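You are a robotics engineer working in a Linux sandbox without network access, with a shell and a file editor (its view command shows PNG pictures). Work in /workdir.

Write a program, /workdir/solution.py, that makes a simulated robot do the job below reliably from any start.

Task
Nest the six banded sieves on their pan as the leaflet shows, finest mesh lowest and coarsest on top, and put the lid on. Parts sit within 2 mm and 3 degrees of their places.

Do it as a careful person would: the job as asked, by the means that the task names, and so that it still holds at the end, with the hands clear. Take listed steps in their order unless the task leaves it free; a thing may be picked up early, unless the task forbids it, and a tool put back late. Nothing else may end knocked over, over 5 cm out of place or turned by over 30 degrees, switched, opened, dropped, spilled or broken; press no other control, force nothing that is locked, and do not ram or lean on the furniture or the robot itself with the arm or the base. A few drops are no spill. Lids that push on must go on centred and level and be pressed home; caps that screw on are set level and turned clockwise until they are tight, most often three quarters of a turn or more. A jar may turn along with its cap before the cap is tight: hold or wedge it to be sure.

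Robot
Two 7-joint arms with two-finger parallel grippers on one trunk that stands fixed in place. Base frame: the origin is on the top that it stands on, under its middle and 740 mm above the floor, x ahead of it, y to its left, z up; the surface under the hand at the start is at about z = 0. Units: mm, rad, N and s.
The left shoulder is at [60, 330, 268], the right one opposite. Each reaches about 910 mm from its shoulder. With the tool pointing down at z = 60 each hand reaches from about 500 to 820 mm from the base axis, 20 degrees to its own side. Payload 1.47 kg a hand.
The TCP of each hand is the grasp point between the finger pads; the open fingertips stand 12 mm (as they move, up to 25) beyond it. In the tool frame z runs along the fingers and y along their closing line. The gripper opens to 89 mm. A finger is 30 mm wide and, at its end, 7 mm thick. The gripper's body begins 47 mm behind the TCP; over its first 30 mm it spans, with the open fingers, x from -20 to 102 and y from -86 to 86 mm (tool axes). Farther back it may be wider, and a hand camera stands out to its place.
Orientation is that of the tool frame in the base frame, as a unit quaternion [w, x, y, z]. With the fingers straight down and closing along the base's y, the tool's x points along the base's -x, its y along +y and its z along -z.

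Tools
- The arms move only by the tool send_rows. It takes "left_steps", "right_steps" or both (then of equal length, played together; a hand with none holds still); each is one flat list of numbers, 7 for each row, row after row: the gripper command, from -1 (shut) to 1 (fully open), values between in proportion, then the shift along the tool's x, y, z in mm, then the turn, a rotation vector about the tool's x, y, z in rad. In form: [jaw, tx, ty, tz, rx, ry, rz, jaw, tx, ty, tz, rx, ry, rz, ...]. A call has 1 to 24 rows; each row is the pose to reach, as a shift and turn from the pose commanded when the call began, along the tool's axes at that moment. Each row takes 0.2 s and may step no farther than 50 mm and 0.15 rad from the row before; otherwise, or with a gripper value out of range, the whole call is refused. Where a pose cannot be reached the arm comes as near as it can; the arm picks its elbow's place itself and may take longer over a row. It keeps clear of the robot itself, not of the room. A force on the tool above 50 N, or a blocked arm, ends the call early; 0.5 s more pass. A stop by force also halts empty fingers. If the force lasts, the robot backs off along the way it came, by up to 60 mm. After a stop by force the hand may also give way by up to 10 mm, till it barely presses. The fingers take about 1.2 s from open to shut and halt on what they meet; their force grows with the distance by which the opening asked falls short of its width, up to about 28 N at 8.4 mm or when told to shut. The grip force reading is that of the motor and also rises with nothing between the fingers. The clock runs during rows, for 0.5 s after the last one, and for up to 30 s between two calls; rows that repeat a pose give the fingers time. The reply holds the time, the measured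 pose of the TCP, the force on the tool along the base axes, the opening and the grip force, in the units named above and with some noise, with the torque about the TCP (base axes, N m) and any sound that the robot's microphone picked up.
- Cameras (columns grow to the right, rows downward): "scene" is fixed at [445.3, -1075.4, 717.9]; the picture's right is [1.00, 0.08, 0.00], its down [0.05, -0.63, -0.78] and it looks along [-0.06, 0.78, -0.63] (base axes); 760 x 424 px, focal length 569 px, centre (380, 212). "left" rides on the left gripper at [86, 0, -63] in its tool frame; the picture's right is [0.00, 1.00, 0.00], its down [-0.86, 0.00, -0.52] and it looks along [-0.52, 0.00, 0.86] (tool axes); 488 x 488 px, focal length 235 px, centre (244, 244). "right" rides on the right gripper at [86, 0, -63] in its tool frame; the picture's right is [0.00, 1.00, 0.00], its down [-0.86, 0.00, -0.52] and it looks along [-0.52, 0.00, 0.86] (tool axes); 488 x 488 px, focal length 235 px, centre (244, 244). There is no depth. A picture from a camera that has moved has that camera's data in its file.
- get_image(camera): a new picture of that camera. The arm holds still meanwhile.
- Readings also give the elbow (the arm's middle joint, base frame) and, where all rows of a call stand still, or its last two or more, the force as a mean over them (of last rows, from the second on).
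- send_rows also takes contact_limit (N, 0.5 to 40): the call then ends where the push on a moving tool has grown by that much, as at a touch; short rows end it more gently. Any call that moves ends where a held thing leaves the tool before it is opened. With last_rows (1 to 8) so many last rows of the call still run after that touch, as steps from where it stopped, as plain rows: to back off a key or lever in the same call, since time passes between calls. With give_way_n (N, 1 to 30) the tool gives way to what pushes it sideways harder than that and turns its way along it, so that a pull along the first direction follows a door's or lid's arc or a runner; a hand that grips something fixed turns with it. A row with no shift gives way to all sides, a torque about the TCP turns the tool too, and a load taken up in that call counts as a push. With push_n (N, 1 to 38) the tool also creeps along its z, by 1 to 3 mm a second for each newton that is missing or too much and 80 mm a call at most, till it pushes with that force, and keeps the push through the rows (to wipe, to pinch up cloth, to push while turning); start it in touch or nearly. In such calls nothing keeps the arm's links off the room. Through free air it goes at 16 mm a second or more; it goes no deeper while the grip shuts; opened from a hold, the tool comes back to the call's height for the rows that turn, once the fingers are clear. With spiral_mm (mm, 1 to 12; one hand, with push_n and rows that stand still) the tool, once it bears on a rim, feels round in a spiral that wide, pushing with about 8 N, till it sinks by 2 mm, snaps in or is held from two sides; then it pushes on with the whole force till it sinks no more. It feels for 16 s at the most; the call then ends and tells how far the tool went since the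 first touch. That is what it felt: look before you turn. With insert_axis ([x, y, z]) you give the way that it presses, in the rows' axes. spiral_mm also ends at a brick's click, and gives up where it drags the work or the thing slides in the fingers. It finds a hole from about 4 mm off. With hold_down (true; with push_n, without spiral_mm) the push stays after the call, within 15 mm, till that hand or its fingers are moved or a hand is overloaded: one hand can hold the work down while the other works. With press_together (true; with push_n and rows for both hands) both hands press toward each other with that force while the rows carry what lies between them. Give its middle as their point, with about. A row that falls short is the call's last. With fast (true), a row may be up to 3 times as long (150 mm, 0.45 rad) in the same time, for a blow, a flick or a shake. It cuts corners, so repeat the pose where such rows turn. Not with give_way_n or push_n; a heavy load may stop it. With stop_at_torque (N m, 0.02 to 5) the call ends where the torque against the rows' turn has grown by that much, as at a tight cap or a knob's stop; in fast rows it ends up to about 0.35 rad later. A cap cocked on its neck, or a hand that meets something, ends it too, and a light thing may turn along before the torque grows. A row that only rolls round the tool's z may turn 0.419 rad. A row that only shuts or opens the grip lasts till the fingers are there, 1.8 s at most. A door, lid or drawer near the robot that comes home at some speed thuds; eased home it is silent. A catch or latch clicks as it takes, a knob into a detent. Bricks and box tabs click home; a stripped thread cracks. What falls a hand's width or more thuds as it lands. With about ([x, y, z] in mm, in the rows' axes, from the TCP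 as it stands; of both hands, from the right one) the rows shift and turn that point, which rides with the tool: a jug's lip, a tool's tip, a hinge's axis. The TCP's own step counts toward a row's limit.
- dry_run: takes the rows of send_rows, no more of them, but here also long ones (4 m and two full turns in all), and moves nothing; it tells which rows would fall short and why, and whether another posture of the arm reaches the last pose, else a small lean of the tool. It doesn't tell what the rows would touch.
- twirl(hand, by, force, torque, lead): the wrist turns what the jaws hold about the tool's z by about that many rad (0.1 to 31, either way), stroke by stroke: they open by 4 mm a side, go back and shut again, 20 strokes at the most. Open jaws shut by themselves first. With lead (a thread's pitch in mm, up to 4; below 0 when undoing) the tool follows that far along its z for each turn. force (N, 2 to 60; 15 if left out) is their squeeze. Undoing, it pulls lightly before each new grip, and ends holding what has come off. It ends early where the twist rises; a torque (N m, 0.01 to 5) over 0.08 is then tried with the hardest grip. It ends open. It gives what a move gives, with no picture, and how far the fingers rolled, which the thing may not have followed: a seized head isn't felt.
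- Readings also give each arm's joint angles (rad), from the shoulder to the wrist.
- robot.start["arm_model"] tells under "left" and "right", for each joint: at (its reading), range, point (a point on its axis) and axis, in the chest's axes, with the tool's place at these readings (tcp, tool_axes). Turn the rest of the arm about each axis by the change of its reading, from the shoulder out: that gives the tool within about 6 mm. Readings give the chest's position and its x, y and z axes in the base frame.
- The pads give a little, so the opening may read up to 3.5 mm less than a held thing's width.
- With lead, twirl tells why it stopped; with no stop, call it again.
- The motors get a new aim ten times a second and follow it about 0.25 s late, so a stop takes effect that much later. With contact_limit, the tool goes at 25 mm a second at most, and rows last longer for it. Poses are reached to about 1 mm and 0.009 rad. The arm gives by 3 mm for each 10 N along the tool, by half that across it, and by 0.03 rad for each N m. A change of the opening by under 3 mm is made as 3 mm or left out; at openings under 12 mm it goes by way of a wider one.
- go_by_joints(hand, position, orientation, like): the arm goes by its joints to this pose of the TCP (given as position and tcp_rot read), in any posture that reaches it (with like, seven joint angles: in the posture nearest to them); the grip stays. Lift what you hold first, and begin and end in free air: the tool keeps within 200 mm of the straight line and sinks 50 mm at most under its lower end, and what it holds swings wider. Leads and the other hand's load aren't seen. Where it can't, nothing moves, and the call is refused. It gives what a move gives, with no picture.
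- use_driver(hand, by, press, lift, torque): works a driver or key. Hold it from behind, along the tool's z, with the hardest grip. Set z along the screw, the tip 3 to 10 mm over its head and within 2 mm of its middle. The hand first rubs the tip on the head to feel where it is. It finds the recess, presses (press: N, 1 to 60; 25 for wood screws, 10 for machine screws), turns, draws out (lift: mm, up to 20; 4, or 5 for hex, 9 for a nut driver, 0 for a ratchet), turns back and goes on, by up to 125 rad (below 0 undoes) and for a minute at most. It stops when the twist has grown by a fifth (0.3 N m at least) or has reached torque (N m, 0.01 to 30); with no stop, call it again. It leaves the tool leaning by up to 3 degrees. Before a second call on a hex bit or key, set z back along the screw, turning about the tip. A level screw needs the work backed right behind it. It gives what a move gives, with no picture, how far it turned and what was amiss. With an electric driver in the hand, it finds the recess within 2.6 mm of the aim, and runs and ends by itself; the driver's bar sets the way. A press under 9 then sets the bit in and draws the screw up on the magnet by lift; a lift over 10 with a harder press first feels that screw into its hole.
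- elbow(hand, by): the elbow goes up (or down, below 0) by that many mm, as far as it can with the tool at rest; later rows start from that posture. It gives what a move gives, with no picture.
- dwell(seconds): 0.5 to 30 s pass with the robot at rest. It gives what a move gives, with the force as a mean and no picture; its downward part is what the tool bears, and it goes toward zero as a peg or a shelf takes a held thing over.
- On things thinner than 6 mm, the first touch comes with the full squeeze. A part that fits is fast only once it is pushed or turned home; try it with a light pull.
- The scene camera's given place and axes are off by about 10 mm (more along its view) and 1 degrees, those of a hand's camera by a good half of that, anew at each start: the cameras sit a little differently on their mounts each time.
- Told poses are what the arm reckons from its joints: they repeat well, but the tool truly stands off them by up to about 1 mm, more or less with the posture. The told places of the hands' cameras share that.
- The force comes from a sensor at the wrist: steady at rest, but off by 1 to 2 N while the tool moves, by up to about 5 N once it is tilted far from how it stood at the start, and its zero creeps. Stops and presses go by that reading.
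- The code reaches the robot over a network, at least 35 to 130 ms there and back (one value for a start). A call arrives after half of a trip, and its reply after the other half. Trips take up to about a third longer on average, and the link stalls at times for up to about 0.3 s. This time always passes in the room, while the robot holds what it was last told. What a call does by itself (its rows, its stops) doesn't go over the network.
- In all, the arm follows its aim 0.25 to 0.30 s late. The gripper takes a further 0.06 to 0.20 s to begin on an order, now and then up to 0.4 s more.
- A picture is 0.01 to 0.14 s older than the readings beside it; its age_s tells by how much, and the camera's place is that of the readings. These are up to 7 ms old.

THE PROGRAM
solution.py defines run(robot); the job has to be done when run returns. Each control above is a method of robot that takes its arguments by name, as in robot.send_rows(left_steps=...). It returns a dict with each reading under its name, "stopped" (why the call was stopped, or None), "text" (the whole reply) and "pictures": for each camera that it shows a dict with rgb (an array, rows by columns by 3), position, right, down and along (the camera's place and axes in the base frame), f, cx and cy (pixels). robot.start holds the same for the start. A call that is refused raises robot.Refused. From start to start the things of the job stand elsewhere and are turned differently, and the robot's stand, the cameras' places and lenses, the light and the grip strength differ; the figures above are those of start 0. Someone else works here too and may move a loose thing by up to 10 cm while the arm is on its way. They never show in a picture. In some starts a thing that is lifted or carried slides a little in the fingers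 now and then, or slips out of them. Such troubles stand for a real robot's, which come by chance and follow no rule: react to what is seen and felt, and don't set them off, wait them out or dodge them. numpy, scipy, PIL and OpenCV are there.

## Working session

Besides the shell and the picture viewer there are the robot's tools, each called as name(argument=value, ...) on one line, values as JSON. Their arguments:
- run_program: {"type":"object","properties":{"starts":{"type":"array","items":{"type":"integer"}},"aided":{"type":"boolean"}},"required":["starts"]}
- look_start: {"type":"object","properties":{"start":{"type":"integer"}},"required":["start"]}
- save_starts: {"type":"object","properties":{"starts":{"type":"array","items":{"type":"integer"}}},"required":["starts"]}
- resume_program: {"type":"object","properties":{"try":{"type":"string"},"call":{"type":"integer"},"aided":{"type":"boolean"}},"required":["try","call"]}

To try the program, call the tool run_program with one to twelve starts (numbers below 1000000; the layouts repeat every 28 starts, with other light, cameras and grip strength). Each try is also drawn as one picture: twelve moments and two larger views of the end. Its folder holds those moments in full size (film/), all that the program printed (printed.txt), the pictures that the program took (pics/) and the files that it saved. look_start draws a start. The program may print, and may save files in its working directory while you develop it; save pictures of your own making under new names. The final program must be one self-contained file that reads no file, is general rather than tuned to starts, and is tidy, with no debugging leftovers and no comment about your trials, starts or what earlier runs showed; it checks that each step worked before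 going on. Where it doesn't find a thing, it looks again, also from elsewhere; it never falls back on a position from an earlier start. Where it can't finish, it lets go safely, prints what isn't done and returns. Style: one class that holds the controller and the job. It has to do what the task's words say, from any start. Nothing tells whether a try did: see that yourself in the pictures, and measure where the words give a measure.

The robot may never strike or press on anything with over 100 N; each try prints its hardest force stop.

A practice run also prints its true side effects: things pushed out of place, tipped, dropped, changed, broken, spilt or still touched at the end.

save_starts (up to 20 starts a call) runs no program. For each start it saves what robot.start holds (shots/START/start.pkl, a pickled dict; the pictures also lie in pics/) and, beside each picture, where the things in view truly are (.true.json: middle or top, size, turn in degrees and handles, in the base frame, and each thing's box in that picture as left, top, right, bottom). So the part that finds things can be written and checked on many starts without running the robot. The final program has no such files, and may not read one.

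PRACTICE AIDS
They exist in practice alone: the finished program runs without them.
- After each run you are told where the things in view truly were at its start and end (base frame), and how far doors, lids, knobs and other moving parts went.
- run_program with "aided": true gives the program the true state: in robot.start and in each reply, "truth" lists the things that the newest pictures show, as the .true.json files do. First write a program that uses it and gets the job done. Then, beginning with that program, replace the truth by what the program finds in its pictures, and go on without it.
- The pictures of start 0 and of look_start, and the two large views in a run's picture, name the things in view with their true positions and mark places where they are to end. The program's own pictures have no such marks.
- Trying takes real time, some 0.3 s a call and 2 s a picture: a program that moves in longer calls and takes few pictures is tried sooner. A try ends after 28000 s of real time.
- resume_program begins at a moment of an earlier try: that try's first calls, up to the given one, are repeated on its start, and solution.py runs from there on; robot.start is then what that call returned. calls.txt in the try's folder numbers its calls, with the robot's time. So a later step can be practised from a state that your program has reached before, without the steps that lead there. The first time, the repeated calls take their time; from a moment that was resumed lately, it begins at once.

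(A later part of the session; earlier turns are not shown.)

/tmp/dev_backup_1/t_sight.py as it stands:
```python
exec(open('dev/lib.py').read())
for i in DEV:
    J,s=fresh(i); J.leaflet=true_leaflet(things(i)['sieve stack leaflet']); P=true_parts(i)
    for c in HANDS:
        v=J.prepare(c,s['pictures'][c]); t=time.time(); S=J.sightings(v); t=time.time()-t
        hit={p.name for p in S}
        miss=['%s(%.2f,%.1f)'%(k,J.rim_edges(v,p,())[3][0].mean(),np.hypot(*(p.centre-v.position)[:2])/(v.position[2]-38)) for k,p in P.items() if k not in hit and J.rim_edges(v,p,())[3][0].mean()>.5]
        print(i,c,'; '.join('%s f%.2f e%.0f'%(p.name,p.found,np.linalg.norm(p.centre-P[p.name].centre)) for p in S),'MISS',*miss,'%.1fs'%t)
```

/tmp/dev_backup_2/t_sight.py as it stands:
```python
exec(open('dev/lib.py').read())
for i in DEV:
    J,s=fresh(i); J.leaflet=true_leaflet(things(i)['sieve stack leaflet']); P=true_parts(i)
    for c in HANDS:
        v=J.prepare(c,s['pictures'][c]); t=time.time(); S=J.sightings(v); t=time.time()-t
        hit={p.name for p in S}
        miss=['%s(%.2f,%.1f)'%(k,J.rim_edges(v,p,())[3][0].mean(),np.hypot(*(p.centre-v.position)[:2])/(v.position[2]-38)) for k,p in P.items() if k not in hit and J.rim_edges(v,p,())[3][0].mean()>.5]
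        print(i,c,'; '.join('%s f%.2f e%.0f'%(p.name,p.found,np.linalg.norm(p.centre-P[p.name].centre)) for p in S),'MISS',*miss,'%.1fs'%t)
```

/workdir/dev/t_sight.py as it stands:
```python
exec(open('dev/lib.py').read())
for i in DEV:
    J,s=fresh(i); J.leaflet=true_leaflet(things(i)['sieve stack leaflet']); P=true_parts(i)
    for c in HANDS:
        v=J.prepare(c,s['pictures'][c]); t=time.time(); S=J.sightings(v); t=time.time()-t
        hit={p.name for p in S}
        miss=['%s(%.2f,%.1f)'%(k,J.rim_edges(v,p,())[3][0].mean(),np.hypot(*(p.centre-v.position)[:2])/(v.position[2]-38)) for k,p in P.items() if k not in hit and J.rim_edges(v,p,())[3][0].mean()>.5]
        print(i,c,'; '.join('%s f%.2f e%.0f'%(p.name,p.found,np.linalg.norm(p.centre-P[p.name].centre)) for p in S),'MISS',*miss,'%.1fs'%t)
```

```bash
cd /workdir; cat dev/p4_job.py; cat dev/wrap.py
```

```text
    # ------------------------------------------------------------------ looking for things

    def study_room(self):
        """Find the leaflet and the wall, which the arms have to keep clear of."""
        views = [self.prepare(camera, picture) for camera, picture in self.robot.start["pictures"].items()]
        for attempt in range(4):
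            matches = [(view.camera, self.find_leaflet(view)) for view in views]
            matches = sorted((match for match in matches if match[1]), key=lambda match: -match[1].score)
            if matches and matches[0][1].score > 0.55 - 0.03 * attempt:
                best = matches[0][1]
                close_up = [leaflet for camera, leaflet in matches if camera in HANDS and leaflet.score > 0.45
                            and np.linalg.norm(leaflet.origin - best.origin) < 70]
                self.leaflet = (close_up + [best])[0]
                self.wall = self.find_wall(views)
                for view in views:
                    if view.camera in HANDS:
                        self.take_stock(view)
                return
            for hand in HANDS:
                position, axes = self.pose(hand)
                back = self.unit((self.shoulder[hand] - position) * [1, 1, 0])
                self.move(hand, position + 25 * back + 25 * UP, axes)
            views = [self.look(camera) for camera in HANDS + ("scene",)]
        raise self.Retry("the leaflet is nowhere to be seen")

    def take_stock(self, view):
        """Note the parts that a picture shows in places where they weren't known to be."""
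        for part in self.sightings(view):
            known = self.parts.get(part.name)
            if self.held is not None and part.name == self.held.name:
                continue
            if part.name in self.stacked[:-1]:
                continue
            if known is None or np.linalg.norm(known.centre - part.centre) > 25:
                self.note(part)

    def note(self, part):
        """Take this as a part's place; what is stacked under it stands on the same axis."""
        self.parts[part.name] = part
        if part.centre[2] < HEIGHT[part.name] + 4:
            self.table_spots.append(part.centre * [1, 1, 0])
        if part.name == self.stacked[-1]:
            for name in self.stacked[:-1]:
                self.parts[name] = Record(name=name, centre=np.r_[part.centre[:2], self.rim_height(name)], normal=UP)

    def forget(self, name):
        """A part isn't where it was thought to be; the search for it begins there."""
        self.last_place = self.parts[name].centre if name in self.parts else self.last_place
        for name in self.stacked if name in self.stacked else [name]:
            self.parts.pop(name, None)

    def missing(self):
        return [name for name in ORDER if name not in self.parts and (self.held is None or name != self.held.name)]

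    def search(self):
        """Look at the table from above, from one place after another, till every part is found."""
        top = self.stacked[-1]
        level = HEIGHT["red"] if top in self.parts else self.rim_height(top)
        spots = np.array(list(product(range(-200, 850, 50), range(-850, 850, 50), [level])), float)
        interest = np.exp(-np.hypot(*(spots - self.last_place)[:, :2].T) / 200) * (self.room_distance(spots) > 20)
        height = max(level + 170, 300) + self.random.uniform(0, 50)
        lookouts = []
        for hand in HANDS if self.held is None else [self.held.hand]:
            postures = self.high_postures(hand, *np.transpose(list(product(
                np.arange(self.random.uniform(-1.6, -1.35), 2.6, 0.25), (300, 420, 540), [height], range(-2, 3)))))
            rest = self.rest_posture(self.other(hand))
            postures = postures[self.clearance(hand, postures, FULL_OPENING, self.load_of(hand), other_q=rest) > 25]
            origins, axes = self.links(hand, postures)
            for q, origin, axes in zip(postures, origins[:, 6], axes[:, 6]):
                x, y, z = ((spots - origin) @ axes - CAMERA).T
                slant = np.hypot(x, y) / z
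                shown = (slant > 0.45) & (slant < 1.1) & (x < 0) & (np.abs(y) < 0.7 * z - 0.4 * x - 30)
                lookouts.append(Record(hand=hand, q=q, shown=shown & ((x > -0.65 * z) | (np.abs(y) > 0.55 * z))))
        for _ in range(14):
            if not self.missing() or not lookouts:
                break
            gains = [interest[lookout.shown].sum() * (1.0 if lookout.hand == self.working else 0.6) for lookout in lookouts]
            lookout = lookouts.pop(int(np.argmax(gains)))
            hand = lookout.hand
            way = self.route(hand, self.joints(hand), lookout.q, FULL_OPENING, self.load_of(hand),
                             self.rest_posture(self.other(hand)), effort=1)
            if way:
                self.make_way_for(hand)
                self.travel(hand, lookout.q, way)
                view = self.look(hand)
                self.take_stock(view)
                interest[lookout.shown] *= np.where(self.in_sight(view, spots[lookout.shown]), 0.1, 0.6)
        if self.missing():
            raise self.Retry("not found: " + ", ".join(self.missing()))

    def measure(self, view, part, *spreads):
        """Where a part that is thought to be about here truly is, or None if it doesn't show there."""
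        covers = self.covers_of(view, part.centre)
        for spread in spreads:
            fit = self.fit_rim(view, part, spread, covers)
            if fit is not None and fit.found > 0.6 and (
                    part.name in self.stacked[1:] or self.recognise(view, fit, covers) in (part.name, None)):
                return fit
        return None

    def calibrate(self, hand):
        """Find how a hand's camera truly sits, from pictures of standing parts taken all round."""
        here = self.pose(hand)[0]
        for height, part in product((120, 170, 230), sorted(
                self.parts.values(), key=lambda part: np.linalg.norm(part.centre - here))):
            x, y, _ = part.centre - self.shoulder[hand]
            postures = self.high_postures(hand, np.arctan2(y, x) * self.mirror[hand], np.hypot(x, y),
                                          height + np.array([100, 100, 0, 0, 0]), [1, -1, -2, 0, 2])
            if part.name not in self.stacked[1:] and (self.clearance(hand, postures, FULL_OPENING) > 25).all():
                break
        else:
            raise self.Retry(f"no room to calibrate the {hand} camera")
        views = []
        for q in postures:
            self.travel(hand, q)
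            self.call("dwell", seconds=0.5)
            views.append(self.look(hand))
        self.fit_mount(hand, views)

    def fit_mount(self, hand, views):
        standing = [part for part in self.parts.values() if abs(part.centre[2] - HEIGHT[part.name]) < 1]
        for spread in ((8, 8, 0.005), (3, 3, 0.002)):
            marks = []  # a view, the number of a part, and where that part is seen in the camera's axes
            for view, (number, part) in product(map(self.mounted, views), enumerate(standing)):
                ray = part.centre - view.position
                fit = np.hypot(*ray[:2]) < -1.2 * ray[2] and self.measure(view, part, spread)
                if fit and fit.seen > 0.7:
                    marks.append((view, number, (fit.centre - view.position) @ view.axes))

            def misfits(values):
                rows = [values[:6] / np.repeat([8, 0.015], 3),
                        (values[6:] - np.ravel([part.centre[:2] for part in standing])) / 30]
                for view, number, seen in marks:
                    view = self.mounted(view, values[:6])
                    centre = np.r_[values[6 + 2 * number:8 + 2 * number], standing[number].centre[2]]
                    miss, sight = (centre - view.position) @ view.axes - seen, self.unit(seen)
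                    rows.append((miss - 0.8 * (miss @ sight) * sight) / (0.0015 * np.linalg.norm(seen)))
                return np.concatenate(rows)

            start = np.r_[self.mount[hand], np.ravel([part.centre[:2] for part in standing])]
            values = least_squares(misfits, start, loss="soft_l1", x_scale="jac").x
            agreed = np.linalg.norm(misfits(values)[len(values):].reshape(-1, 3), axis=1) < 3
            self.debug = values, misfits(values)[len(values):].reshape(-1, 3), [standing[m[1]].name for m in marks]
            if agreed.sum() < 4:
                self.take_stock(views[0])
                raise self.Retry(f"the {hand} camera's pictures don't agree")
            self.mount[hand] = values[:6]
            for number in {number for _, number, _ in marks}:
                standing[number].centre = np.r_[values[6 + 2 * number:8 + 2 * number], standing[number].centre[2]]
        self.calibrated.add(hand)

    # ------------------------------------------------------------------ taking and placing

    def held_place(self):
        """Where the held part is in the base frame."""
        position, axes = self.pose(self.held.hand)
        return Record(name=self.held.name, centre=position + axes @ self.held.centre, normal=axes @ self.held.normal)

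    def seat_for(self, name):
        """Where a part is when it sits on top of the stack."""
        centre = self.parts[self.stacked[-1]].centre + (HEIGHT[name] - SKIRT) * UP
        return Record(name=name, centre=centre, normal=UP)

    def sits(self, part):
        """Whether a part is home on the stack; one that is only just high is set on a few times more."""
        miss = part.centre - self.seat_for(part.name).centre
        slack = 1.6 if part.name == "lid" or self.placings[part.name] > 2 else 0.75
        return np.hypot(*miss[:2]) < 5 and -3 < miss[2] < slack and np.hypot(*part.normal[:2]) < 0.04

    def bring(self, grip, place, lift, **manner):
        """Move a hand so that a part in this grip would be `lift` above a place, and square to it."""
        axes = self.pose(grip.hand)[1]
        axes = self.tipping(axes @ grip.normal, place.normal) @ axes
        return self.move(grip.hand, place.centre + lift * place.normal - axes @ grip.centre, axes, **manner)

    def look_at(self, hand, name):
        """Measure a part anew with a hand's camera; it may have been moved."""
        view = self.look(hand)
        tilt = 0.003 if name == "lid" else 0.02  # the outline of the lid tells little of its tilt
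        part = self.measure(view, self.parts[name], (4, 2, tilt), (15, 4, tilt), (12, 12, 0.2))
        if part is None:
            self.forget(name)
            self.take_stock(view)
            raise self.Retry(f"the {name} part isn't where it was")
        self.note(part)
        return part

    def pick(self, plan):
        grip = plan.grip
        hand, name = grip.hand, grip.name
        self.set_opening(hand, self.opening_for(name))
        self.travel(hand, plan.pick.q[HOVER], plan.reach)
        self.bring(grip, self.look_at(hand, name), 34)
        part = self.look_at(hand, name)
        if self.bring(grip, part, 0, step=4, contact_limit=5):
            raise self.Retry(f"the fingers met something on their way to the {name} part")
        self.set_opening(hand, 0.0)
        if not self.grip_holds(hand, name):
            raise self.Retry(f"the fingers missed the {name} part")
        position, axes = self.pose(hand)
        self.held = Record(hand=hand, name=name, centre=(part.centre - position) @ axes,
                           normal=part.normal @ axes, tries=0)
        del self.parts[name]
        self.move(hand, position + plan.lift * part.normal, step=15)

    def check_grip(self, view):
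        """Measure how the held part lies in the fingers; it may have slid."""
        position, axes = self.pose(self.held.hand)
        best = Record(found=0.5)
        for spread in ((2, 2, 0.003 if self.held.name == "lid" else 0.03), (6, 6, 0.15), (10, 10, 0.3)):
            fit = self.fit_rim(view, self.held_place(), spread)
            if fit is not None and fit.found > best.found + 0.05:
                best = fit
        if best.found == 0.5:
            raise self.Retry(f"the {self.held.name} part doesn't show in the fingers")
        self.held.centre, self.held.normal = (best.centre - position) @ axes, best.normal @ axes

    def put_on_stack(self, way, known=None):
        hand, name, below = self.held.hand, self.held.name, self.stacked[-1]
        self.held.tries += 1
        self.travel(hand, way.q[ABOVE_SEAT], known)
        self.call("dwell", seconds=0.5)
        for lift in (32, 19):
            view = self.look(hand)
            self.check_grip(view)
            top = self.measure(view, self.parts[below], (3, 0.3, 0.003), (15, 0.3, 0.003))
            if top is None:
                self.forget(below)
                raise self.Retry("the stack isn't where it was")
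            self.note(top)
            self.bring(self.held, self.seat_for(name), lift, step=8)
        self.lower_into(self.seat_for(name))
        self.placings[name] += 1
        self.let_go()

    def lower_into(self, seat):
        """Ease the held part into a seat, and leave it at the turn at which it sinks deepest."""
        self.bring(self.held, seat, SKIRT + 3, step=4)
        self.bring(self.held, seat, -3, step=2, contact_limit=3)
        if self.press() > seat.centre[2] + SKIRT / 2:
            raise self.Retry(f"the {self.held.name} part caught on the rim under it")
        turns = FACET * (np.arange(4) - 1.5) / 4
        heights = [self.press(turn) for turn in np.diff(turns, prepend=0)]
        best = np.angle(-np.exp(2j * np.pi * turns / FACET) @ heights) * FACET / (2 * np.pi)
        self.press(best - turns[-1])

    def press(self, turn=None):
        """Press the held part down lightly, after lifting and turning it; tell how high it then is."""
        hand, axis = self.held.hand, self.held.normal
        if turn is not None:
            rows = [np.r_[6 * axis, share * turn * axis] for share in (0, 0, 1 / 3, 2 / 3, 1, 1)]
            self.play(hand, rows, about=self.held.centre.tolist())
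        self.play(hand, np.zeros((7, 6)), push_n=4)
        return self.held_place().centre[2]

    def free_places(self, name):
        """Places for a part on the bare table, among those where parts have stood; near the stack first."""
        spots = np.unique(np.round(np.array(self.table_spots) / 20), axis=0) * 20
        spots = np.unique(np.round((spots[:, None] + spots).reshape(-1, 3) / 80), axis=0) * 40 + HEIGHT[name] * UP
        gaps = [np.hypot(*(spots - part.centre)[:, :2].T) - 2 * RADIUS for part in self.parts.values()]
        spots = spots[np.min(gaps + [self.room_distance(spots) - RADIUS], axis=0) > 30]
        stack = self.parts["pan"].centre if "pan" in self.parts else self.last_place
        return [Record(name=name, centre=spot, normal=UP)
                for spot in spots[np.argsort(np.linalg.norm(spots - stack, axis=1))][:16]]

    def put_on_table(self, places, known=None):
        """Set the held part down at the first of these places that it can be brought to."""
        hand = self.held.hand
        for place in places:
            for way in self.ways_onto(self.held, place)[:2]:
                path = self.route(hand, self.joints(hand), way.q[ABOVE_SEAT], 5.0, self.held, known=known)
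                if path:
                    self.travel(hand, path[-1], path)
                    self.bring(self.held, place, -10, step=3, contact_limit=4)
                    return self.let_go()
        raise self.Retry(f"no place to set the {self.held.name} part down")

    def let_go(self):
        """Open the fingers from a part that has been set down, and draw them out."""
        part, hand, self.held = self.held_place(), self.held.hand, None
        self.parts[part.name] = part
        self.set_opening(hand, self.opening_for(part.name))
        self.rise(hand, HOVER, step=15)
        self.look_at(hand, part.name)

    # ------------------------------------------------------------------ the job

    def fetch(self, part, seat):
        """Bring a part onto the stack, or else to a place from which it can be brought there."""
        plan, stop = self.plan_transfer(part, seat), None
        if plan is None and self.margin <= 0:
            for stop in self.free_places(part.name):
                plan = self.plan_transfer(stop, seat) and self.plan_transfer(part, stop)
                if plan:
                    break
        if plan is None:
            self.margin = max(self.margin - 2, -6)
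            self.forget(part.name)
            raise self.Retry(f"no way to bring the {part.name} part to the stack")
        self.make_way_for(plan.grip.hand)
        if plan.grip.hand not in self.calibrated:
            return self.calibrate(plan.grip.hand)
        self.pick(plan)
        if stop is None:
            self.put_on_stack(plan.put, plan.carry)
        else:
            self.put_on_table([stop], plan.carry)

    def step(self):
        """Do what comes next."""
        if self.leaflet is None:
            self.study_room()
        if self.missing():
            self.search()
        name = ORDER[len(self.stacked)]
        seat = self.seat_for(name)
        if self.held is not None:
            ways = self.held.tries < 3 and self.ways_onto(self.held, seat)
            if ways:
                self.put_on_stack(ways[0])
            else:
                self.put_on_table(self.free_places(name))
        elif self.sits(self.parts[name]):
            self.stacked.append(name)
            self.margin = 2.0
        else:
            self.fetch(self.parts[name], seat)

    def back_off(self):
        """After a trouble: open empty fingers, and take the hand up from whatever it is at."""
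        hand = self.working
        if hand is not None:
            if self.held is None:
                self.set_opening(hand, max(self.opening[hand], 24.0))
            if self.clearance(hand, self.joints(hand), self.opening[hand], self.held)[0] < 15:
                self.move(hand, self.pose(hand)[0] + 45 * UP, step=10, contact_limit=15)

    def withdraw(self):
        """Set down what is still held, and take the hands out of the way."""
        if self.held is not None:
            self.put_on_table(self.free_places(self.held.name))
        if self.working is not None:
            self.travel(self.working, self.rest_posture(self.working))

    def attempt(self, action):
        """Run a step; after a trouble, get clear so that the next one can begin. Tell if it worked."""
        try:
            action()
            return True
        except (self.Retry, ArithmeticError, ValueError) as trouble:
            print(f"Trouble: {trouble}.")
            if action != self.back_off:
                self.attempt(self.back_off)
            return False

    def do_job(self):
        troubles = 0
        while len(self.stacked) < len(ORDER) and troubles < 25 and max(self.placings.values(), default=0) < 10:
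            troubles += not self.attempt(self.step)
        any(self.attempt(self.withdraw) for _ in range(3))
        if len(self.stacked) == len(ORDER):
            print("Done: the six sieves are nested on their pan, with the lid on.")
        else:
            print("Not done. Not seated on the stack: " + ", ".join(ORDER[len(self.stacked):]) + ".")


def run(robot):
    SieveStacker(robot).do_job()


import pickle, time, traceback
np.set_printoptions(precision=2, suppress=True, linewidth=200)
def short(n): return n.split('-')[0] if 'banded' in n else n.split()[-1]
class Dev(SieveStacker):
    n = 0
    log = []
    truth = {}
    def tr(self, reply):
        for t in reply.get('truth', []) or []:
            self.truth[short(t['name'])] = t
    def call(self, control, **a):
        try:
            return super().call(control, **a)
        finally:
            self.n += 1
            s = self.state; h = a.get('hand') or ('left' if 'left_steps' in a else 'right' if 'right_steps' in a else self.working or 'right')
            extra = ' JERR %.2f' % np.abs(np.array(a['like']) - self.joints(h)).max() if 'like' in a else ''
            print(' #%d t%.1f %s %s p%s q%s F%s o%.1f J%s%s %s' % (self.n, s['time_s'], control[:4], h[0], s[h + '_position'], s[h + '_tcp_rot'], s[h + '_contact_force'], s[h + '_opening'], self.joints(h), extra, (s.get('stopped') or '')[:60]), s.get('sound') or s.get('sounds') or '')
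    def look(self, camera):
        reply = self.robot.get_image(camera=camera); self.n += 1; self.tr(reply)
        print(' #%d look %s' % (self.n, camera))
        self.log.append(dict(n=self.n, camera=camera, state={k: v for k, v in self.state.items() if k not in ('pictures', 'arm_model')}, truth=reply.get('truth'),
                             parts={k: (p.centre, p.normal) for k, p in self.parts.items()}, held=self.held and dict(vars(self.held)), stacked=list(self.stacked),
                             mount={h: m.copy() for h, m in self.mount.items()}, leaflet=self.leaflet, wall=self.wall, why=[f.name for f in traceback.extract_stack()[-3:-1]]))
        return self.prepare(camera, reply['pictures'][camera])
    def say(self, tag, part):
        t = self.truth.get(part.name)
        mid = part.centre - part.normal * (HEIGHT[part.name] / 2 if part.name != 'lid' else -6.5)
        print('    %s %s c%s tilt%s seen %.2f found %.2f' % (tag, part.name, part.centre, np.degrees(part.normal[:2]), getattr(part, 'seen', 0), getattr(part, 'found', 0)), ('TRUE %s tilt %s err %s' % (t['centre'], t['tilt'], mid - t['centre'])) if t else '')
    def note(self, part):
        self.say('note', part); super().note(part)
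    def check_grip(self, view):
        super().check_grip(view); self.say('held', self.held_place()); print('      in tool', self.held.centre, np.degrees(self.held.normal[:2]))
    def fit_mount(self, hand, views):
        try: super().fit_mount(hand, views)
        finally: print('    mount', hand, self.mount[hand][:3], np.degrees(self.mount[hand][3:]), list(zip(self.debug[2], np.linalg.norm(self.debug[1], axis=1).round(1).tolist())))
    def plan_transfer(self, part, seat):
        t = time.process_time(); p = super().plan_transfer(part, seat)
        print('PLAN', part.name, p and (p.grip.hand, p.grip.centre, round(p.pick.cost, 1), round(p.put.cost, 1), p.lift), '%.1fs' % (time.process_time() - t)); return p
    def study_room(self):
        super().study_room(); print('ROOM', self.leaflet, self.wall)
    def let_go(self):
        self.say('release', self.held_place()); super().let_go()
    def press(self, turn=None):
        z = super().press(turn); print('    PRESSED', self.held.name, turn and round(np.degrees(turn), 1), '%.2f' % (z - self.seat_for(self.held.name).centre[2])); return z
    def sits(self, part):
        ok = super().sits(part); seat = self.seat_for(part.name); a, b = self.truth.get(self.stacked[-1]), self.truth.get(part.name)
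        if np.linalg.norm(part.centre - seat.centre) < 15:
            print('RESULT', part.name, ok, 'miss', part.centre - seat.centre, 'abs %.2f' % (part.centre[2] - self.rim_height(part.name)), 'tilt', np.degrees(part.normal[:2]), a and b and (b['centre'][2], (b['yaw'] - a['yaw'] + 11.25) % 22.5 - 11.25))
        return ok
    def attempt(self, action):
        def loud():
            try: action()
            except (ArithmeticError, ValueError): traceback.print_exc(file=__import__('sys').stdout); raise
        return super().attempt(action if action == self.back_off else loud)
def run(robot):
    job = Dev(robot); job.tr(robot.start)
    try: job.do_job()
    finally:
        pickle.dump(dict(log=job.log, start={k: v for k, v in robot.start.items() if k != 'pictures'}), open('log.pkl', 'wb'))
        print('=' * 1700)
```

```bash
cd /workdir; (timeout 500 python3 dev/t_sight.py 2>&1 | tail -30) ; cat dev/t_plan.py | head -50; nproc
```

```text
0 left pan f0.91 e4; lid f1.00 e3; red f0.64 e3; yellow f0.99 e4 MISS green(1.00,0.3) 1.0s
0 right lid f1.00 e7; pan f1.00 e10; red f0.88 e11 MISS yellow(1.00,0.3) white(1.00,0.4) 1.1s
1 left yellow f1.00 e7 MISS green(0.81,0.2) 0.7s
1 right lid f1.00 e9; white f1.00 e6 MISS 0.4s
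2 left red f1.00 e6; pan f1.00 e5 MISS green(0.64,0.2) 0.6s
2 right red f0.99 e7; pan f0.99 e8; yellow f0.99 e6 MISS white(1.00,0.5) 1.0s
3 left lid f1.00 e4 MISS red(1.00,0.1) 1.2s
3 right lid f1.00 e2; yellow f1.00 e6 MISS white(1.00,0.2) 0.7s
4 left pan f0.94 e2; green f1.00 e3 MISS black(1.00,0.1) 0.8s
4 right lid f1.00 e7; white f0.99 e7; yellow f0.95 e11 MISS 0.6s
5 left red f1.00 e9; green f1.00 e6; yellow f1.00 e9 MISS blue(1.00,0.2) 1.2s
5 right lid f1.00 e4 MISS red(0.62,1.8) 0.5s
6 left red f0.95 e6; black f0.99 e2; blue f0.92 e4 MISS 0.8s
6 right lid f1.00 e11; red f0.79 e19; pan f0.70 e19 MISS white(0.59,0.3) 1.0s
7 left pan f0.92 e3; blue f1.00 e3; green f1.00 e5; yellow f1.00 e3 MISS 0.9s
7 right lid f1.00 e4; red f0.94 e2; white f0.98 e3 MISS 0.7s
9 left lid f1.00 e3 MISS red(0.89,0.2) 1.1s
9 right lid f1.00 e6; yellow f0.99 e5 MISS white(0.71,0.3) 0.6s
10 left green f1.00 e9 MISS 1.4s
10 right pan f0.99 e12; lid f1.00 e8; red f1.00 e11; green f1.00 e15 MISS yellow(1.00,0.3) 1.3s
11 left red f1.00 e6; lid f0.99 e9 MISS 0.7s
11 right lid f1.00 e5; pan f1.00 e1; yellow f1.00 e2 MISS white(1.00,0.1) 1.1s
12 left red f0.99 e5; green f1.00 e5 MISS black(1.00,0.1) 0.6s
12 right lid f1.00 e4; red f0.93 e5 MISS 0.8s
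13 left  MISS green(0.81,0.3) black(1.00,0.3) 1.4s
13 right white f1.00 e15; yellow f1.00 e19 MISS lid(0.78,2.0) 0.4s
exec(open('dev/lib.py').read())
for i in DEV:
    J,s=fresh(i); J.study_room(); J.parts=true_parts(i); J.calibrated=set(HANDS); J.working='right'
    info=[]
    for h in HANDS:
        q=J.rest_posture(h); r=J.route(h,J.joints(h),q,89)
        info.append('%s start %.0f rest %.0f %s route %s'%(h,J.clearance(h,J.joints(h),89)[0],J.clearance(h,q,89)[0],q,r and len(r)))
    print('start',i,*info)
    out=[]
    for k in ORDER[1:]:
        t=time.time(); seat=J.seat_for(k)
        p=J.plan_transfer(J.parts[k],seat)
        if p is None: out.append('%s NONE'%k)
        else: out.append('%s %s %.1f/%.1f%s %.1fs'%(k,p.grip.hand[0],p.pick.cost,p.put.cost,'' if p.lift==HOVER else ' LOW',time.time()-t)); J.working=p.grip.hand
        J.parts[k]=seat; J.stacked.append(k)
    print('    ',' | '.join(out))
2
```

run_program(starts=[3,10,9,1,41,0,2,4,5,6,7,11], aided=true)

```text
start 3: the program ran to its end; ended at 430 s after 271 calls; force stops 0; side effects: none; picture: runs/010_start3/film.png
truly, at the start (base frame, mm): red-banded sieve middle [402.0, -50.0, 19.0], turned -28.0 degrees; blue-banded sieve middle [-140.0, 190.0, 19.0], turned -132.0 degrees; yellow-banded sieve middle [280.0, -204.0, 19.0], turned 86.0 degrees; green-banded sieve middle [148.0, 214.0, 19.0], turned 62.0 degrees; white-banded sieve middle [334.0, -384.0, 19.0], turned -89.0 degrees; black-banded sieve middle [277.0, 60.0, 19.0], turned 7.0 degrees; small sieve lid middle [560.0, -131.0, 17.0], turned -151.0 degrees; sieve stack leaflet middle [418.0, 204.0, 133.0], turned -44.0 degrees; small sieve pan middle [159.0, -53.0, 15.0], turned -45.0 degrees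; moisture tin middle [792.0, -99.0, 19.0], turned -45.0 degrees
truly, at the end (base frame, mm): red-banded sieve middle [159.0, -55.0, 41.0], turned -45.0 degrees; blue-banded sieve middle [159.0, -55.0, 71.0], turned -136.0 degrees; yellow-banded sieve middle [159.0, -54.0, 101.0], turned 67.0 degrees; green-banded sieve middle [160.0, -54.0, 131.0], turned 43.0 degrees; white-banded sieve middle [160.0, -54.0, 161.0], turned -2.0 degrees; black-banded sieve middle [160.0, -54.0, 191.0], turned 21.0 degrees; small sieve lid middle [160.0, -53.0, 219.0], turned -96.0 degrees; sieve stack leaflet middle [418.0, 204.0, 133.0], turned -44.0 degrees
[ 1.18 -0.64  0.03  2.37  0.02  1.41  0.01]  
 #268 look right
    note lid c[159.51 -53.86 212.47] tilt[-0.13 -0.05] seen 1.00 found 1.00 TRUE [160.0, -53.0, 219.0] tilt 0 err [-0.5  -0.87 -0.03]
RESULT lid True miss [0.19 0.29 0.46] abs 0.47 tilt [-0.13 -0.05] (219.0, -4.5)
 #269 t426.8 go_b r p[333.7, -229.8, 354.5] q[0.0, 0.922, 0.387, 0.003] F[-0.3, 0.2, 0.4] o41.5 J[ 0.32 -0.63  0.02  2.24  0.01  1.53 -0.46] JERR 0.00  
 #270 t428.5 go_b r p[305.2, -471.5, 398.0] q[0.0, 0.98, 0.198, 0.0] F[0.0, 0.5, -0.3] o41.5 J[-0.54 -0.62  0.01  2.1   0.01  1.66 -0.93] JERR 0.00  
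 #271 t430.3 go_b r p[105.7, -596.1, 440.6] q[-0.002, 1.0, -0.003, -0.001] F[-0.3, 0.2, 0.3] o41.5 J[-1.33 -0.61 -0.04  1.96 -0.02  1.79 -1.36] JERR 0.07  
Done: the six sieves are nested on their pan, with the lid on.
====================================================================================================================================================================================================================================================================================================================================================================================================================================================================================================================================================================================================================================================================================================================================================================================================================================================================================================================================================================================================================================================================================================================================================================================================================================================================================================================================================================================================================================================================================================================================================================================================================================================================================================================================================================

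start 10: the program ran to its end; ended at 572 s after 351 calls; force stops 0; side effects: none; picture: runs/010_start10/film.png
truly, at the start (base frame, mm): red-banded sieve middle [436.0, -354.0, 19.0], turned 176.0 degrees; blue-banded sieve middle [290.0, 83.0, 19.0], turned 171.0 degrees; yellow-banded sieve middle [291.0, -409.0, 19.0], turned -83.0 degrees; green-banded sieve middle [434.0, -123.0, 19.0], turned -93.0 degrees; white-banded sieve middle [145.0, -574.0, 19.0], turned -179.0 degrees; black-banded sieve middle [275.0, -105.0, 19.0], turned -100.0 degrees; small sieve lid middle [552.0, -563.0, 17.0], turned 54.0 degrees; sieve stack leaflet middle [620.0, -251.0, 133.0], turned -89.0 degrees; small sieve pan middle [275.0, -250.0, 15.0], turned -90.0 degrees; sealed sample jar middle [710.0, 170.0, 57.0], turned -70.0 degrees; sealed sample jar middle [690.0, 280.0, 57.0], turned -90.0 degrees
truly, at the end (base frame, mm): red-banded sieve middle [275.0, -250.0, 41.0], turned -115.0 degrees; blue-banded sieve middle [275.0, -250.0, 71.0], turned 131.0 degrees; yellow-banded sieve middle [275.0, -250.0, 101.0], turned -50.0 degrees; green-banded sieve middle [275.0, -250.0, 131.0], turned -95.0 degrees; white-banded sieve middle [275.0, -250.0, 161.0], turned -74.0 degrees; black-banded sieve middle [275.0, -250.0, 191.0], turned -119.0 degrees; small sieve lid middle [276.0, -249.0, 219.0], turned 91.0 degrees
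41.5 J[ 0.3  -0.91  0.04  2.71  0.04  1.34  0.47]  
 #348 t567.8 send r p[274.4, -248.9, 309.8] q[0.0, 0.997, -0.072, 0.0] F[0.1, 0.5, -0.1] o41.5 J[ 0.3  -0.88  0.04  2.5   0.03  1.52  0.47]  
 #349 look right
    note lid c[ 275.51 -248.48  212.21] tilt[-0.12 -0.06] seen 1.00 found 1.00 TRUE [276.0, -249.0, 219.0] tilt 0 err [-0.51  0.51 -0.29]
RESULT lid True miss [0.94 0.24 0.65] abs 0.21 tilt [-0.12 -0.06] (219.0, 7.5)
 #350 t569.7 go_b r p[278.3, -454.0, 378.1] q[-0.001, 0.999, -0.037, 0.001] F[0.0, 0.4, 0.0] o41.5 J[-0.53 -0.74  0.01  2.23  0.01  1.65 -0.45] JERR 0.02  
 #351 t571.6 go_b r p[105.9, -596.2, 440.3] q[0.0, 1.0, -0.001, 0.001] F[0.0, 0.5, -0.2] o41.5 J[-1.33 -0.61 -0.04  1.96 -0.02  1.78 -1.36] JERR 0.07  
Done: the six sieves are nested on their pan, with the lid on.
=================================================================================================================================================================================================================================================================================================================================================================================================================================================================================================================================================================================================================================================================================================================================================================================================================================================================================================================================================================================================================================================================================================================================================================================================================================================================================================================================================================================================================================================================================================================================================================================================================================================================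===================================================================================================

start 9: the program ran to its end; ended at 430 s after 282 calls; force stops 0; side effects: none; picture: runs/010_start9/film.png
truly, at the start (base frame, mm): red-banded sieve middle [340.0, -35.0, 19.0], turned 52.0 degrees; blue-banded sieve middle [32.0, 168.0, 19.0], turned -36.0 degrees; yellow-banded sieve middle [312.0, -223.0, 19.0], turned -45.0 degrees; green-banded sieve middle [170.0, 42.0, 19.0], turned 165.0 degrees; white-banded sieve middle [286.0, -402.0, 19.0], turned -141.0 degrees; black-banded sieve middle [53.0, -133.0, 19.0], turned -47.0 degrees; small sieve lid middle [463.0, -116.0, 17.0], turned -37.0 degrees; sieve stack leaflet middle [541.0, 111.0, 133.0], turned -44.0 degrees; small sieve pan middle [230.0, -124.0, 15.0], turned -45.0 degrees
truly, at the end (base frame, mm): red-banded sieve middle [231.0, -123.0, 41.0], turned 45.0 degrees; blue-banded sieve middle [231.0, -123.0, 71.0], turned -23.0 degrees; yellow-banded sieve middle [231.0, -123.0, 101.0], turned -24.0 degrees; green-banded sieve middle [231.0, -123.0, 131.0], turned 133.0 degrees; white-banded sieve middle [231.0, -123.0, 161.0], turned -46.0 degrees; black-banded sieve middle [231.0, -122.0, 191.0], turned 134.0 degrees; small sieve lid middle [232.0, -122.0, 219.0], turned -16.0 degrees; sieve stack leaflet middle [541.0, 111.0, 133.0], turned -44.0 degrees
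0.73  0.03  2.42  0.02  1.45 -0.04]  
 #279 look right
    note lid c[ 231.3  -122.25  213.14] tilt[ 0.02 -0.01] seen 1.00 found 1.00 TRUE [232.0, -122.0, 219.0] tilt 0 err [-0.69 -0.25  0.64]
RESULT lid True miss [0.35 0.48 1.18] abs 1.14 tilt [ 0.02 -0.01] (219.0, 7.5)
 #280 t425.5 go_b r p[331.9, -295.7, 354.6] q[-0.001, 0.956, 0.292, 0.001] F[0.1, 0.1, -0.4] o41.5 J[ 0.09 -0.69  0.02  2.27  0.02  1.56 -0.49] JERR 0.00  
 #281 t427.2 go_b r p[279.7, -492.9, 398.3] q[0.0, 0.988, 0.151, 0.001] F[-0.3, -0.1, -0.1] o41.5 J[-0.62 -0.65 -0.01  2.12 -0.01  1.67 -0.93] JERR 0.04  
 #282 t429.6 go_b r p[106.6, -596.0, 439.6] q[0.001, 1.0, 0.003, 0.0] F[-0.1, -0.4, -0.2] o41.5 J[-1.32 -0.61 -0.04  1.97 -0.02  1.78 -1.37] JERR 0.07  
Done: the six sieves are nested on their pan, with the lid on.
=================================================================================================================================================================================================================================================================================================================================================================================================================================================================================================================================================================================================================================================================================================================================================================================================================================================================================================================================================================================================================================================================================================================================================================================================================================================================================================================================================================================================================================================================================================================================================================================================================================================================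===================================================================================================

start 1: the program ran to its end; ended at 496 s after 328 calls; force stops 0; side effects: none; picture: runs/010_start1/film.png
truly, at the start (base frame, mm): red-banded sieve middle [344.0, -417.0, 19.0], turned 69.0 degrees; blue-banded sieve middle [116.0, 133.0, 19.0], turned -174.0 degrees; yellow-banded sieve middle [375.0, -243.0, 19.0], turned 129.0 degrees; green-banded sieve middle [326.0, -37.0, 19.0], turned 96.0 degrees; white-banded sieve middle [172.0, -535.0, 19.0], turned -142.0 degrees; black-banded sieve middle [74.0, -175.0, 19.0], turned -168.0 degrees; small sieve lid middle [358.0, -666.0, 17.0], turned 141.0 degrees; sieve stack leaflet middle [589.0, -161.0, 133.0], turned -96.0 degrees; sealed sample jar middle [660.0, 220.0, 57.0], turned -70.0 degrees
truly, at the end (base frame, mm): red-banded sieve middle [226.0, -198.0, 41.0], turned 111.0 degrees; blue-banded sieve middle [226.0, -198.0, 71.0], turned 157.0 degrees; yellow-banded sieve middle [226.0, -198.0, 101.0], turned 133.0 degrees; green-banded sieve middle [226.0, -198.0, 131.0], turned 111.0 degrees; small sieve lid middle [226.0, -197.0, 219.0], turned -129.0 degrees
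0 J[ 0.66 -0.99  0.01  2.72  0.01  1.41 -0.03]  
 #325 t492.3 send r p[225.6, -197.8, 316.3] q[0.0, 0.939, 0.343, 0.003] F[0.2, 0.0, -0.5] o42.0 J[ 0.66 -0.95  0.01  2.51  0.01  1.58 -0.04]  
 #326 look right
    note lid c[ 225.2  -197.91  213.63] tilt[-0.15 -0.15] seen 1.00 found 0.92 TRUE [226.0, -197.0, 219.0] tilt 1 err [-0.82 -0.92  1.13]
RESULT lid True miss [-0.55  1.07  1.27] abs 1.63 tilt [-0.15 -0.15] (219.0, -11.0)
 #327 t494.3 go_b r p[284.6, -415.0, 382.4] q[0.001, 0.984, 0.176, 0.0] F[0.3, -0.1, 0.1] o42.0 J[-0.39 -0.78  0.02  2.23  0.01  1.68 -0.73] JERR 0.02  
 #328 t496.2 go_b r p[105.2, -596.3, 439.8] q[-0.001, 1.0, 0.0, 0.001] F[0.1, 0.2, -0.2] o42.0 J[-1.33 -0.61 -0.04  1.97 -0.02  1.78 -1.37] JERR 0.07  
Done: the six sieves are nested on their pan, with the lid on.
=================================================================================================================================================================================================================================================================================================================================================================================================================================================================================================================================================================================================================================================================================================================================================================================================================================================================================================================================================================================================================================================================================================================================================================================================================================================================================================================================================================================================================================================================================================================================================================================================================================================================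===================================================================================================

start 41: the program ran to its end; ended at 453 s after 278 calls; force stops 0; side effects: none; picture: runs/010_start41/film.png
truly, at the start (base frame, mm): red-banded sieve middle [421.0, -382.0, 19.0], turned -25.0 degrees; blue-banded sieve middle [127.0, 3.0, 19.0], turned 170.0 degrees; yellow-banded sieve middle [256.0, -404.0, 19.0], turned -76.0 degrees; green-banded sieve middle [338.0, -4.0, 19.0], turned -165.0 degrees; white-banded sieve middle [209.0, -552.0, 19.0], turned -108.0 degrees; black-banded sieve middle [409.0, -155.0, 19.0], turned 101.0 degrees; small sieve lid middle [534.0, -557.0, 17.0], turned -50.0 degrees; sieve stack leaflet middle [634.0, -150.0, 133.0], turned -95.0 degrees; small sieve pan middle [275.0, -250.0, 15.0], turned -90.0 degrees
truly, at the end (base frame, mm): red-banded sieve middle [275.0, -250.0, 41.0], turned 23.0 degrees; blue-banded sieve middle [275.0, -250.0, 71.0], turned 111.0 degrees; yellow-banded sieve middle [275.0, -250.0, 101.0], turned -46.0 degrees; green-banded sieve middle [275.0, -250.0, 131.0], turned 180.0 degrees; white-banded sieve middle [275.0, -250.0, 161.0], turned -25.0 degrees; black-banded sieve middle [275.0, -250.0, 191.0], turned 108.0 degrees; small sieve lid middle [276.0, -250.0, 219.0], turned 14.0 degrees
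6 J[ 0.36 -0.9   0.    2.7  -0.01  1.34  0.29]  
 #275 t449.5 send r p[274.5, -249.9, 310.5] q[0.005, 0.999, 0.039, -0.002] F[-0.2, 0.9, 0.1] o41.6 J[ 0.36 -0.87  0.01  2.49 -0.    1.53  0.28]  
 #276 look right
    note lid c[ 275.26 -250.1   212.52] tilt[0.06 0.45] seen 1.00 found 1.00 TRUE [276.0, -250.0, 219.0] tilt 0 err [-0.73 -0.04  0.02]
RESULT lid True miss [ 0.26 -0.07 -0.43] abs 0.52 tilt [0.06 0.45] (219.0, -4.0)
 #277 t451.5 go_b r p[277.7, -455.0, 378.3] q[-0.002, 1.0, 0.02, -0.002] F[-0.4, 0.8, 0.0] o41.6 J[-0.5  -0.74 -0.02  2.23 -0.01  1.66 -0.55] JERR 0.02  
 #278 t453.3 go_b r p[105.5, -596.1, 440.5] q[-0.001, 1.0, 0.0, -0.001] F[-0.4, 0.8, 0.3] o41.6 J[-1.33 -0.61 -0.04  1.96 -0.02  1.79 -1.37] JERR 0.07  
Done: the six sieves are nested on their pan, with the lid on.
=================================================================================================================================================================================================================================================================================================================================================================================================================================================================================================================================================================================================================================================================================================================================================================================================================================================================================================================================================================================================================================================================================================================================================================================================================================================================================================================================================================================================================================================================================================================================================================================================================================================================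===================================================================================================

start 0: the program ran to its end; ended at 363 s after 240 calls; force stops 0; side effects: none; picture: runs/010_start0/film.png
truly, at the start (base frame, mm): red-banded sieve middle [496.0, -139.0, 19.0], turned -85.0 degrees; blue-banded sieve middle [112.0, 80.0, 19.0], turned 132.0 degrees; yellow-banded sieve middle [270.0, -344.0, 19.0], turned 49.0 degrees; green-banded sieve middle [392.0, -9.0, 19.0], turned 32.0 degrees; white-banded sieve middle [392.0, -559.0, 19.0], turned 40.0 degrees; black-banded sieve middle [166.0, -76.0, 19.0], turned -73.0 degrees; small sieve lid middle [678.0, -406.0, 17.0], turned 113.0 degrees; sieve stack leaflet middle [581.0, 65.0, 133.0], turned -43.0 degrees; small sieve pan middle [301.0, -194.0, 15.0], turned -45.0 degrees
truly, at the end (base frame, mm): red-banded sieve middle [299.0, -196.0, 41.0], turned -68.0 degrees; blue-banded sieve middle [299.0, -196.0, 71.0], turned 69.0 degrees; yellow-banded sieve middle [299.0, -196.0, 101.0], turned 71.0 degrees; green-banded sieve middle [299.0, -196.0, 131.0], turned 3.0 degrees; white-banded sieve middle [299.0, -196.0, 161.0], turned 91.0 degrees; black-banded sieve middle [299.0, -196.0, 191.0], turned -111.0 degrees; small sieve lid middle [300.0, -195.0, 219.0], turned 158.0 degrees; sealed sample jar middle [311.0, 410.0, 57.0], turned -25.0 degrees
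o41.8 J[ 0.5  -0.71  0.01  2.61  0.01  1.24 -0.1 ]  
 #237 t358.8 send r p[299.2, -196.4, 309.9] q[-0.001, 0.955, 0.297, 0.001] F[0.7, 0.1, 0.0] o41.8 J[ 0.5  -0.71  0.01  2.41  0.01  1.44 -0.1 ]  
 #238 look right
    note lid c[ 299.98 -195.76  212.85] tilt[-0.01  0.04] seen 1.00 found 1.00 TRUE [300.0, -195.0, 219.0] tilt 0 err [-0.02 -0.76  0.35]
RESULT lid True miss [0.74 0.07 1.09] abs 0.85 tilt [-0.01  0.04] (219.0, -1.0)
 #239 t360.8 go_b r p[310.1, -448.7, 376.6] q[0.0, 0.988, 0.152, 0.001] F[0.8, 0.1, 0.2] o41.8 J[-0.42 -0.66 -0.01  2.19 -0.01  1.61 -0.74] JERR 0.03  
 #240 t362.8 go_b r p[105.3, -596.3, 439.8] q[-0.001, 1.0, 0.001, 0.0] F[0.8, 0.0, 0.3] o41.8 J[-1.33 -0.61 -0.04  1.97 -0.02  1.78 -1.37] JERR 0.07  
Done: the six sieves are nested on their pan, with the lid on.
=================================================================================================================================================================================================================================================================================================================================================================================================================================================================================================================================================================================================================================================================================================================================================================================================================================================================================================================================================================================================================================================================================================================================================================================================================================================================================================================================================================================================================================================================================================================================================================================================================================================================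===================================================================================================

start 2: the program ran to its end; ended at 413 s after 274 calls; force stops 0; side effects: none; picture: runs/010_start2/film.png
truly, at the start (base frame, mm): red-banded sieve middle [496.0, -224.0, 19.0], turned 81.0 degrees; blue-banded sieve middle [116.0, -106.0, 19.0], turned -70.0 degrees; yellow-banded sieve middle [323.0, -375.0, 19.0], turned -142.0 degrees; green-banded sieve middle [327.0, -49.0, 19.0], turned -136.0 degrees; white-banded sieve middle [514.0, -523.0, 19.0], turned -121.0 degrees; black-banded sieve middle [207.0, 32.0, 19.0], turned 27.0 degrees; small sieve lid middle [731.0, -296.0, 17.0], turned 68.0 degrees; sieve stack leaflet middle [565.0, 50.0, 133.0], turned -49.0 degrees; small sieve pan middle [301.0, -194.0, 15.0], turned -45.0 degrees
truly, at the end (base frame, mm): red-banded sieve middle [301.0, -195.0, 41.0], turned 90.0 degrees; blue-banded sieve middle [301.0, -195.0, 71.0], turned -112.0 degrees; yellow-banded sieve middle [301.0, -195.0, 101.0], turned -113.0 degrees; green-banded sieve middle [302.0, -195.0, 131.0], turned -158.0 degrees; white-banded sieve middle [302.0, -195.0, 161.0], turned -68.0 degrees; black-banded sieve middle [302.0, -195.0, 191.0], turned -24.0 degrees; small sieve lid middle [302.0, -195.0, 219.0], turned 90.0 degrees; sealed sample jar middle [311.0, 410.0, 57.0], turned -25.0 degrees
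 J[ 0.45 -0.7   0.06  2.6   0.03  1.24  0.1 ]  
 #271 t409.2 send r p[301.7, -195.0, 309.0] q[0.002, 0.982, 0.186, 0.002] F[-0.3, 0.1, -0.4] o41.6 J[ 0.44 -0.71  0.05  2.41  0.03  1.43  0.1 ]  
 #272 look right
    note lid c[ 301.83 -195.51  212.56] tilt[ 0.06 -0.23] seen 1.00 found 1.00 TRUE [302.0, -195.0, 219.0] tilt 0 err [-0.16 -0.54  0.06]
RESULT lid True miss [ 0.15 -0.4   0.88] abs 0.56 tilt [ 0.06 -0.23] (219.0, 1.5)
 #273 t411.2 go_b r p[312.1, -449.1, 376.3] q[0.002, 0.996, 0.094, 0.0] F[0.4, 0.3, 0.0] o41.6 J[-0.46 -0.66  0.01  2.19  0.01  1.61 -0.64] JERR 0.02  
 #274 t413.1 go_b r p[106.0, -596.0, 440.5] q[0.0, 1.0, -0.001, 0.002] F[0.1, -0.1, -0.1] o41.6 J[-1.33 -0.61 -0.04  1.96 -0.02  1.78 -1.37] JERR 0.07  
Done: the six sieves are nested on their pan, with the lid on.
=================================================================================================================================================================================================================================================================================================================================================================================================================================================================================================================================================================================================================================================================================================================================================================================================================================================================================================================================================================================================================================================================================================================================================================================================================================================================================================================================================================================================================================================================================================================================================================================================================================================================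===================================================================================================

start 4: the program ran to its end; ended at 426 s after 277 calls; force stops 0; side effects: none; picture: runs/010_start4/film.png
truly, at the start (base frame, mm): red-banded sieve middle [378.0, -380.0, 19.0], turned 45.0 degrees; blue-banded sieve middle [154.0, 114.0, 19.0], turned -59.0 degrees; yellow-banded sieve middle [211.0, -352.0, 19.0], turned 84.0 degrees; green-banded sieve middle [333.0, 162.0, 19.0], turned -99.0 degrees; white-banded sieve middle [194.0, -524.0, 19.0], turned 32.0 degrees; black-banded sieve middle [349.0, -29.0, 19.0], turned -53.0 degrees; small sieve lid middle [388.0, -666.0, 17.0], turned 87.0 degrees; sieve stack leaflet middle [576.0, -281.0, 133.0], turned -92.0 degrees; small sieve pan middle [225.0, -200.0, 15.0], turned -90.0 degrees
truly, at the end (base frame, mm): red-banded sieve middle [226.0, -199.0, 41.0], turned 135.0 degrees; blue-banded sieve middle [226.0, -199.0, 71.0], turned -92.0 degrees; yellow-banded sieve middle [227.0, -199.0, 101.0], turned 87.0 degrees; green-banded sieve middle [226.0, -198.0, 131.0], turned -138.0 degrees; white-banded sieve middle [226.0, -198.0, 161.0], turned 132.0 degrees; black-banded sieve middle [227.0, -198.0, 191.0], turned -48.0 degrees
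 J[ 0.67 -0.97  0.01  2.73  0.    1.39 -0.04]  
 #274 t422.3 send r p[226.5, -197.7, 309.6] q[0.001, 0.939, 0.344, -0.002] F[0.0, -0.2, -0.4] o41.5 J[ 0.66 -0.94  0.01  2.52  0.01  1.56 -0.04]  
 #275 look right
    note lid c[ 226.6  -197.82  212.05] tilt[0.41 0.26] seen 1.00 found 1.00 TRUE [227.0, -197.0, 219.0] tilt 0 err [-0.36 -0.79 -0.46]
RESULT lid True miss [0.44 0.35 0.11] abs 0.05 tilt [0.41 0.26] (219.0, 1.0)
 #276 t424.4 go_b r p[285.6, -416.0, 378.7] q[-0.003, 0.984, 0.176, -0.002] F[0.3, -0.5, -0.3] o41.5 J[-0.39 -0.77  0.01  2.24  0.01  1.68 -0.74] JERR 0.02  
 #277 t426.4 go_b r p[105.4, -596.1, 440.3] q[-0.001, 1.0, 0.002, 0.0] F[0.2, -0.1, -0.3] o41.5 J[-1.33 -0.61 -0.04  1.96 -0.02  1.78 -1.37] JERR 0.07  
Done: the six sieves are nested on their pan, with the lid on.
=================================================================================================================================================================================================================================================================================================================================================================================================================================================================================================================================================================================================================================================================================================================================================================================================================================================================================================================================================================================================================================================================================================================================================================================================================================================================================================================================================================================================================================================================================================================================================================================================================================================================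===================================================================================================

start 5: the program ran to its end; ended at 452 s after 295 calls; force stops 0; side effects: none; picture: runs/010_start5/film.png
truly, at the start (base frame, mm): red-banded sieve middle [428.0, -296.0, 19.0], turned 101.0 degrees; blue-banded sieve middle [405.0, -28.0, 19.0], turned -173.0 degrees; yellow-banded sieve middle [290.0, -180.0, 19.0], turned -91.0 degrees; green-banded sieve middle [370.0, 163.0, 19.0], turned -148.0 degrees; white-banded sieve middle [235.0, -361.0, 19.0], turned -91.0 degrees; black-banded sieve middle [214.0, 116.0, 19.0], turned -113.0 degrees; small sieve lid middle [376.0, -449.0, 17.0], turned -118.0 degrees; sieve stack leaflet middle [614.0, 12.0, 133.0], turned -92.0 degrees; small sieve pan middle [275.0, -50.0, 15.0], turned -90.0 degrees
truly, at the end (base frame, mm): red-banded sieve middle [275.0, -49.0, 41.0], turned 134.0 degrees; blue-banded sieve middle [275.0, -49.0, 71.0], turned -158.0 degrees; yellow-banded sieve middle [275.0, -48.0, 101.0], turned -68.0 degrees; green-banded sieve middle [275.0, -48.0, 131.0], turned -135.0 degrees; white-banded sieve middle [274.0, -49.0, 162.0], turned 5.0 degrees; black-banded sieve middle [275.0, -48.0, 192.0], turned -129.0 degrees; small sieve lid middle [276.0, -48.0, 219.0], turned -38.0 degrees
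J[ 0.89 -0.42  0.03  2.21  0.01  1.36 -0.14]  
 #292 look right
    note lid c[275.51 -47.88 213.89] tilt[0.09 0.32] seen 1.00 found 0.80 TRUE [276.0, -48.0, 219.0] tilt 1 err [-0.47  0.15  1.39]
RESULT lid True miss [1.09 0.74 0.01] abs 1.89 tilt [0.09 0.32] (219.0, 1.0)
 #293 t448.4 go_b r p[388.8, -281.9, 356.5] q[0.001, 0.94, 0.341, -0.002] F[0.1, 0.1, -0.7] o42.0 J[ 0.13 -0.48  0.01  2.13  0.    1.5  -0.56] JERR 0.01  
 #294 t450.8 go_b r p[306.7, -507.9, 399.9] q[0.001, 0.985, 0.174, -0.002] F[0.4, 0.2, -0.2] o42.0 J[-0.64 -0.55  0.01  2.05  0.    1.64 -0.98] JERR 0.00  
 #295 t452.4 go_b r p[106.4, -595.8, 439.9] q[0.0, 1.0, -0.001, 0.003] F[0.5, 0.1, -0.7] o42.0 J[-1.33 -0.61 -0.04  1.97 -0.02  1.78 -1.37] JERR 0.07  
Done: the six sieves are nested on their pan, with the lid on.
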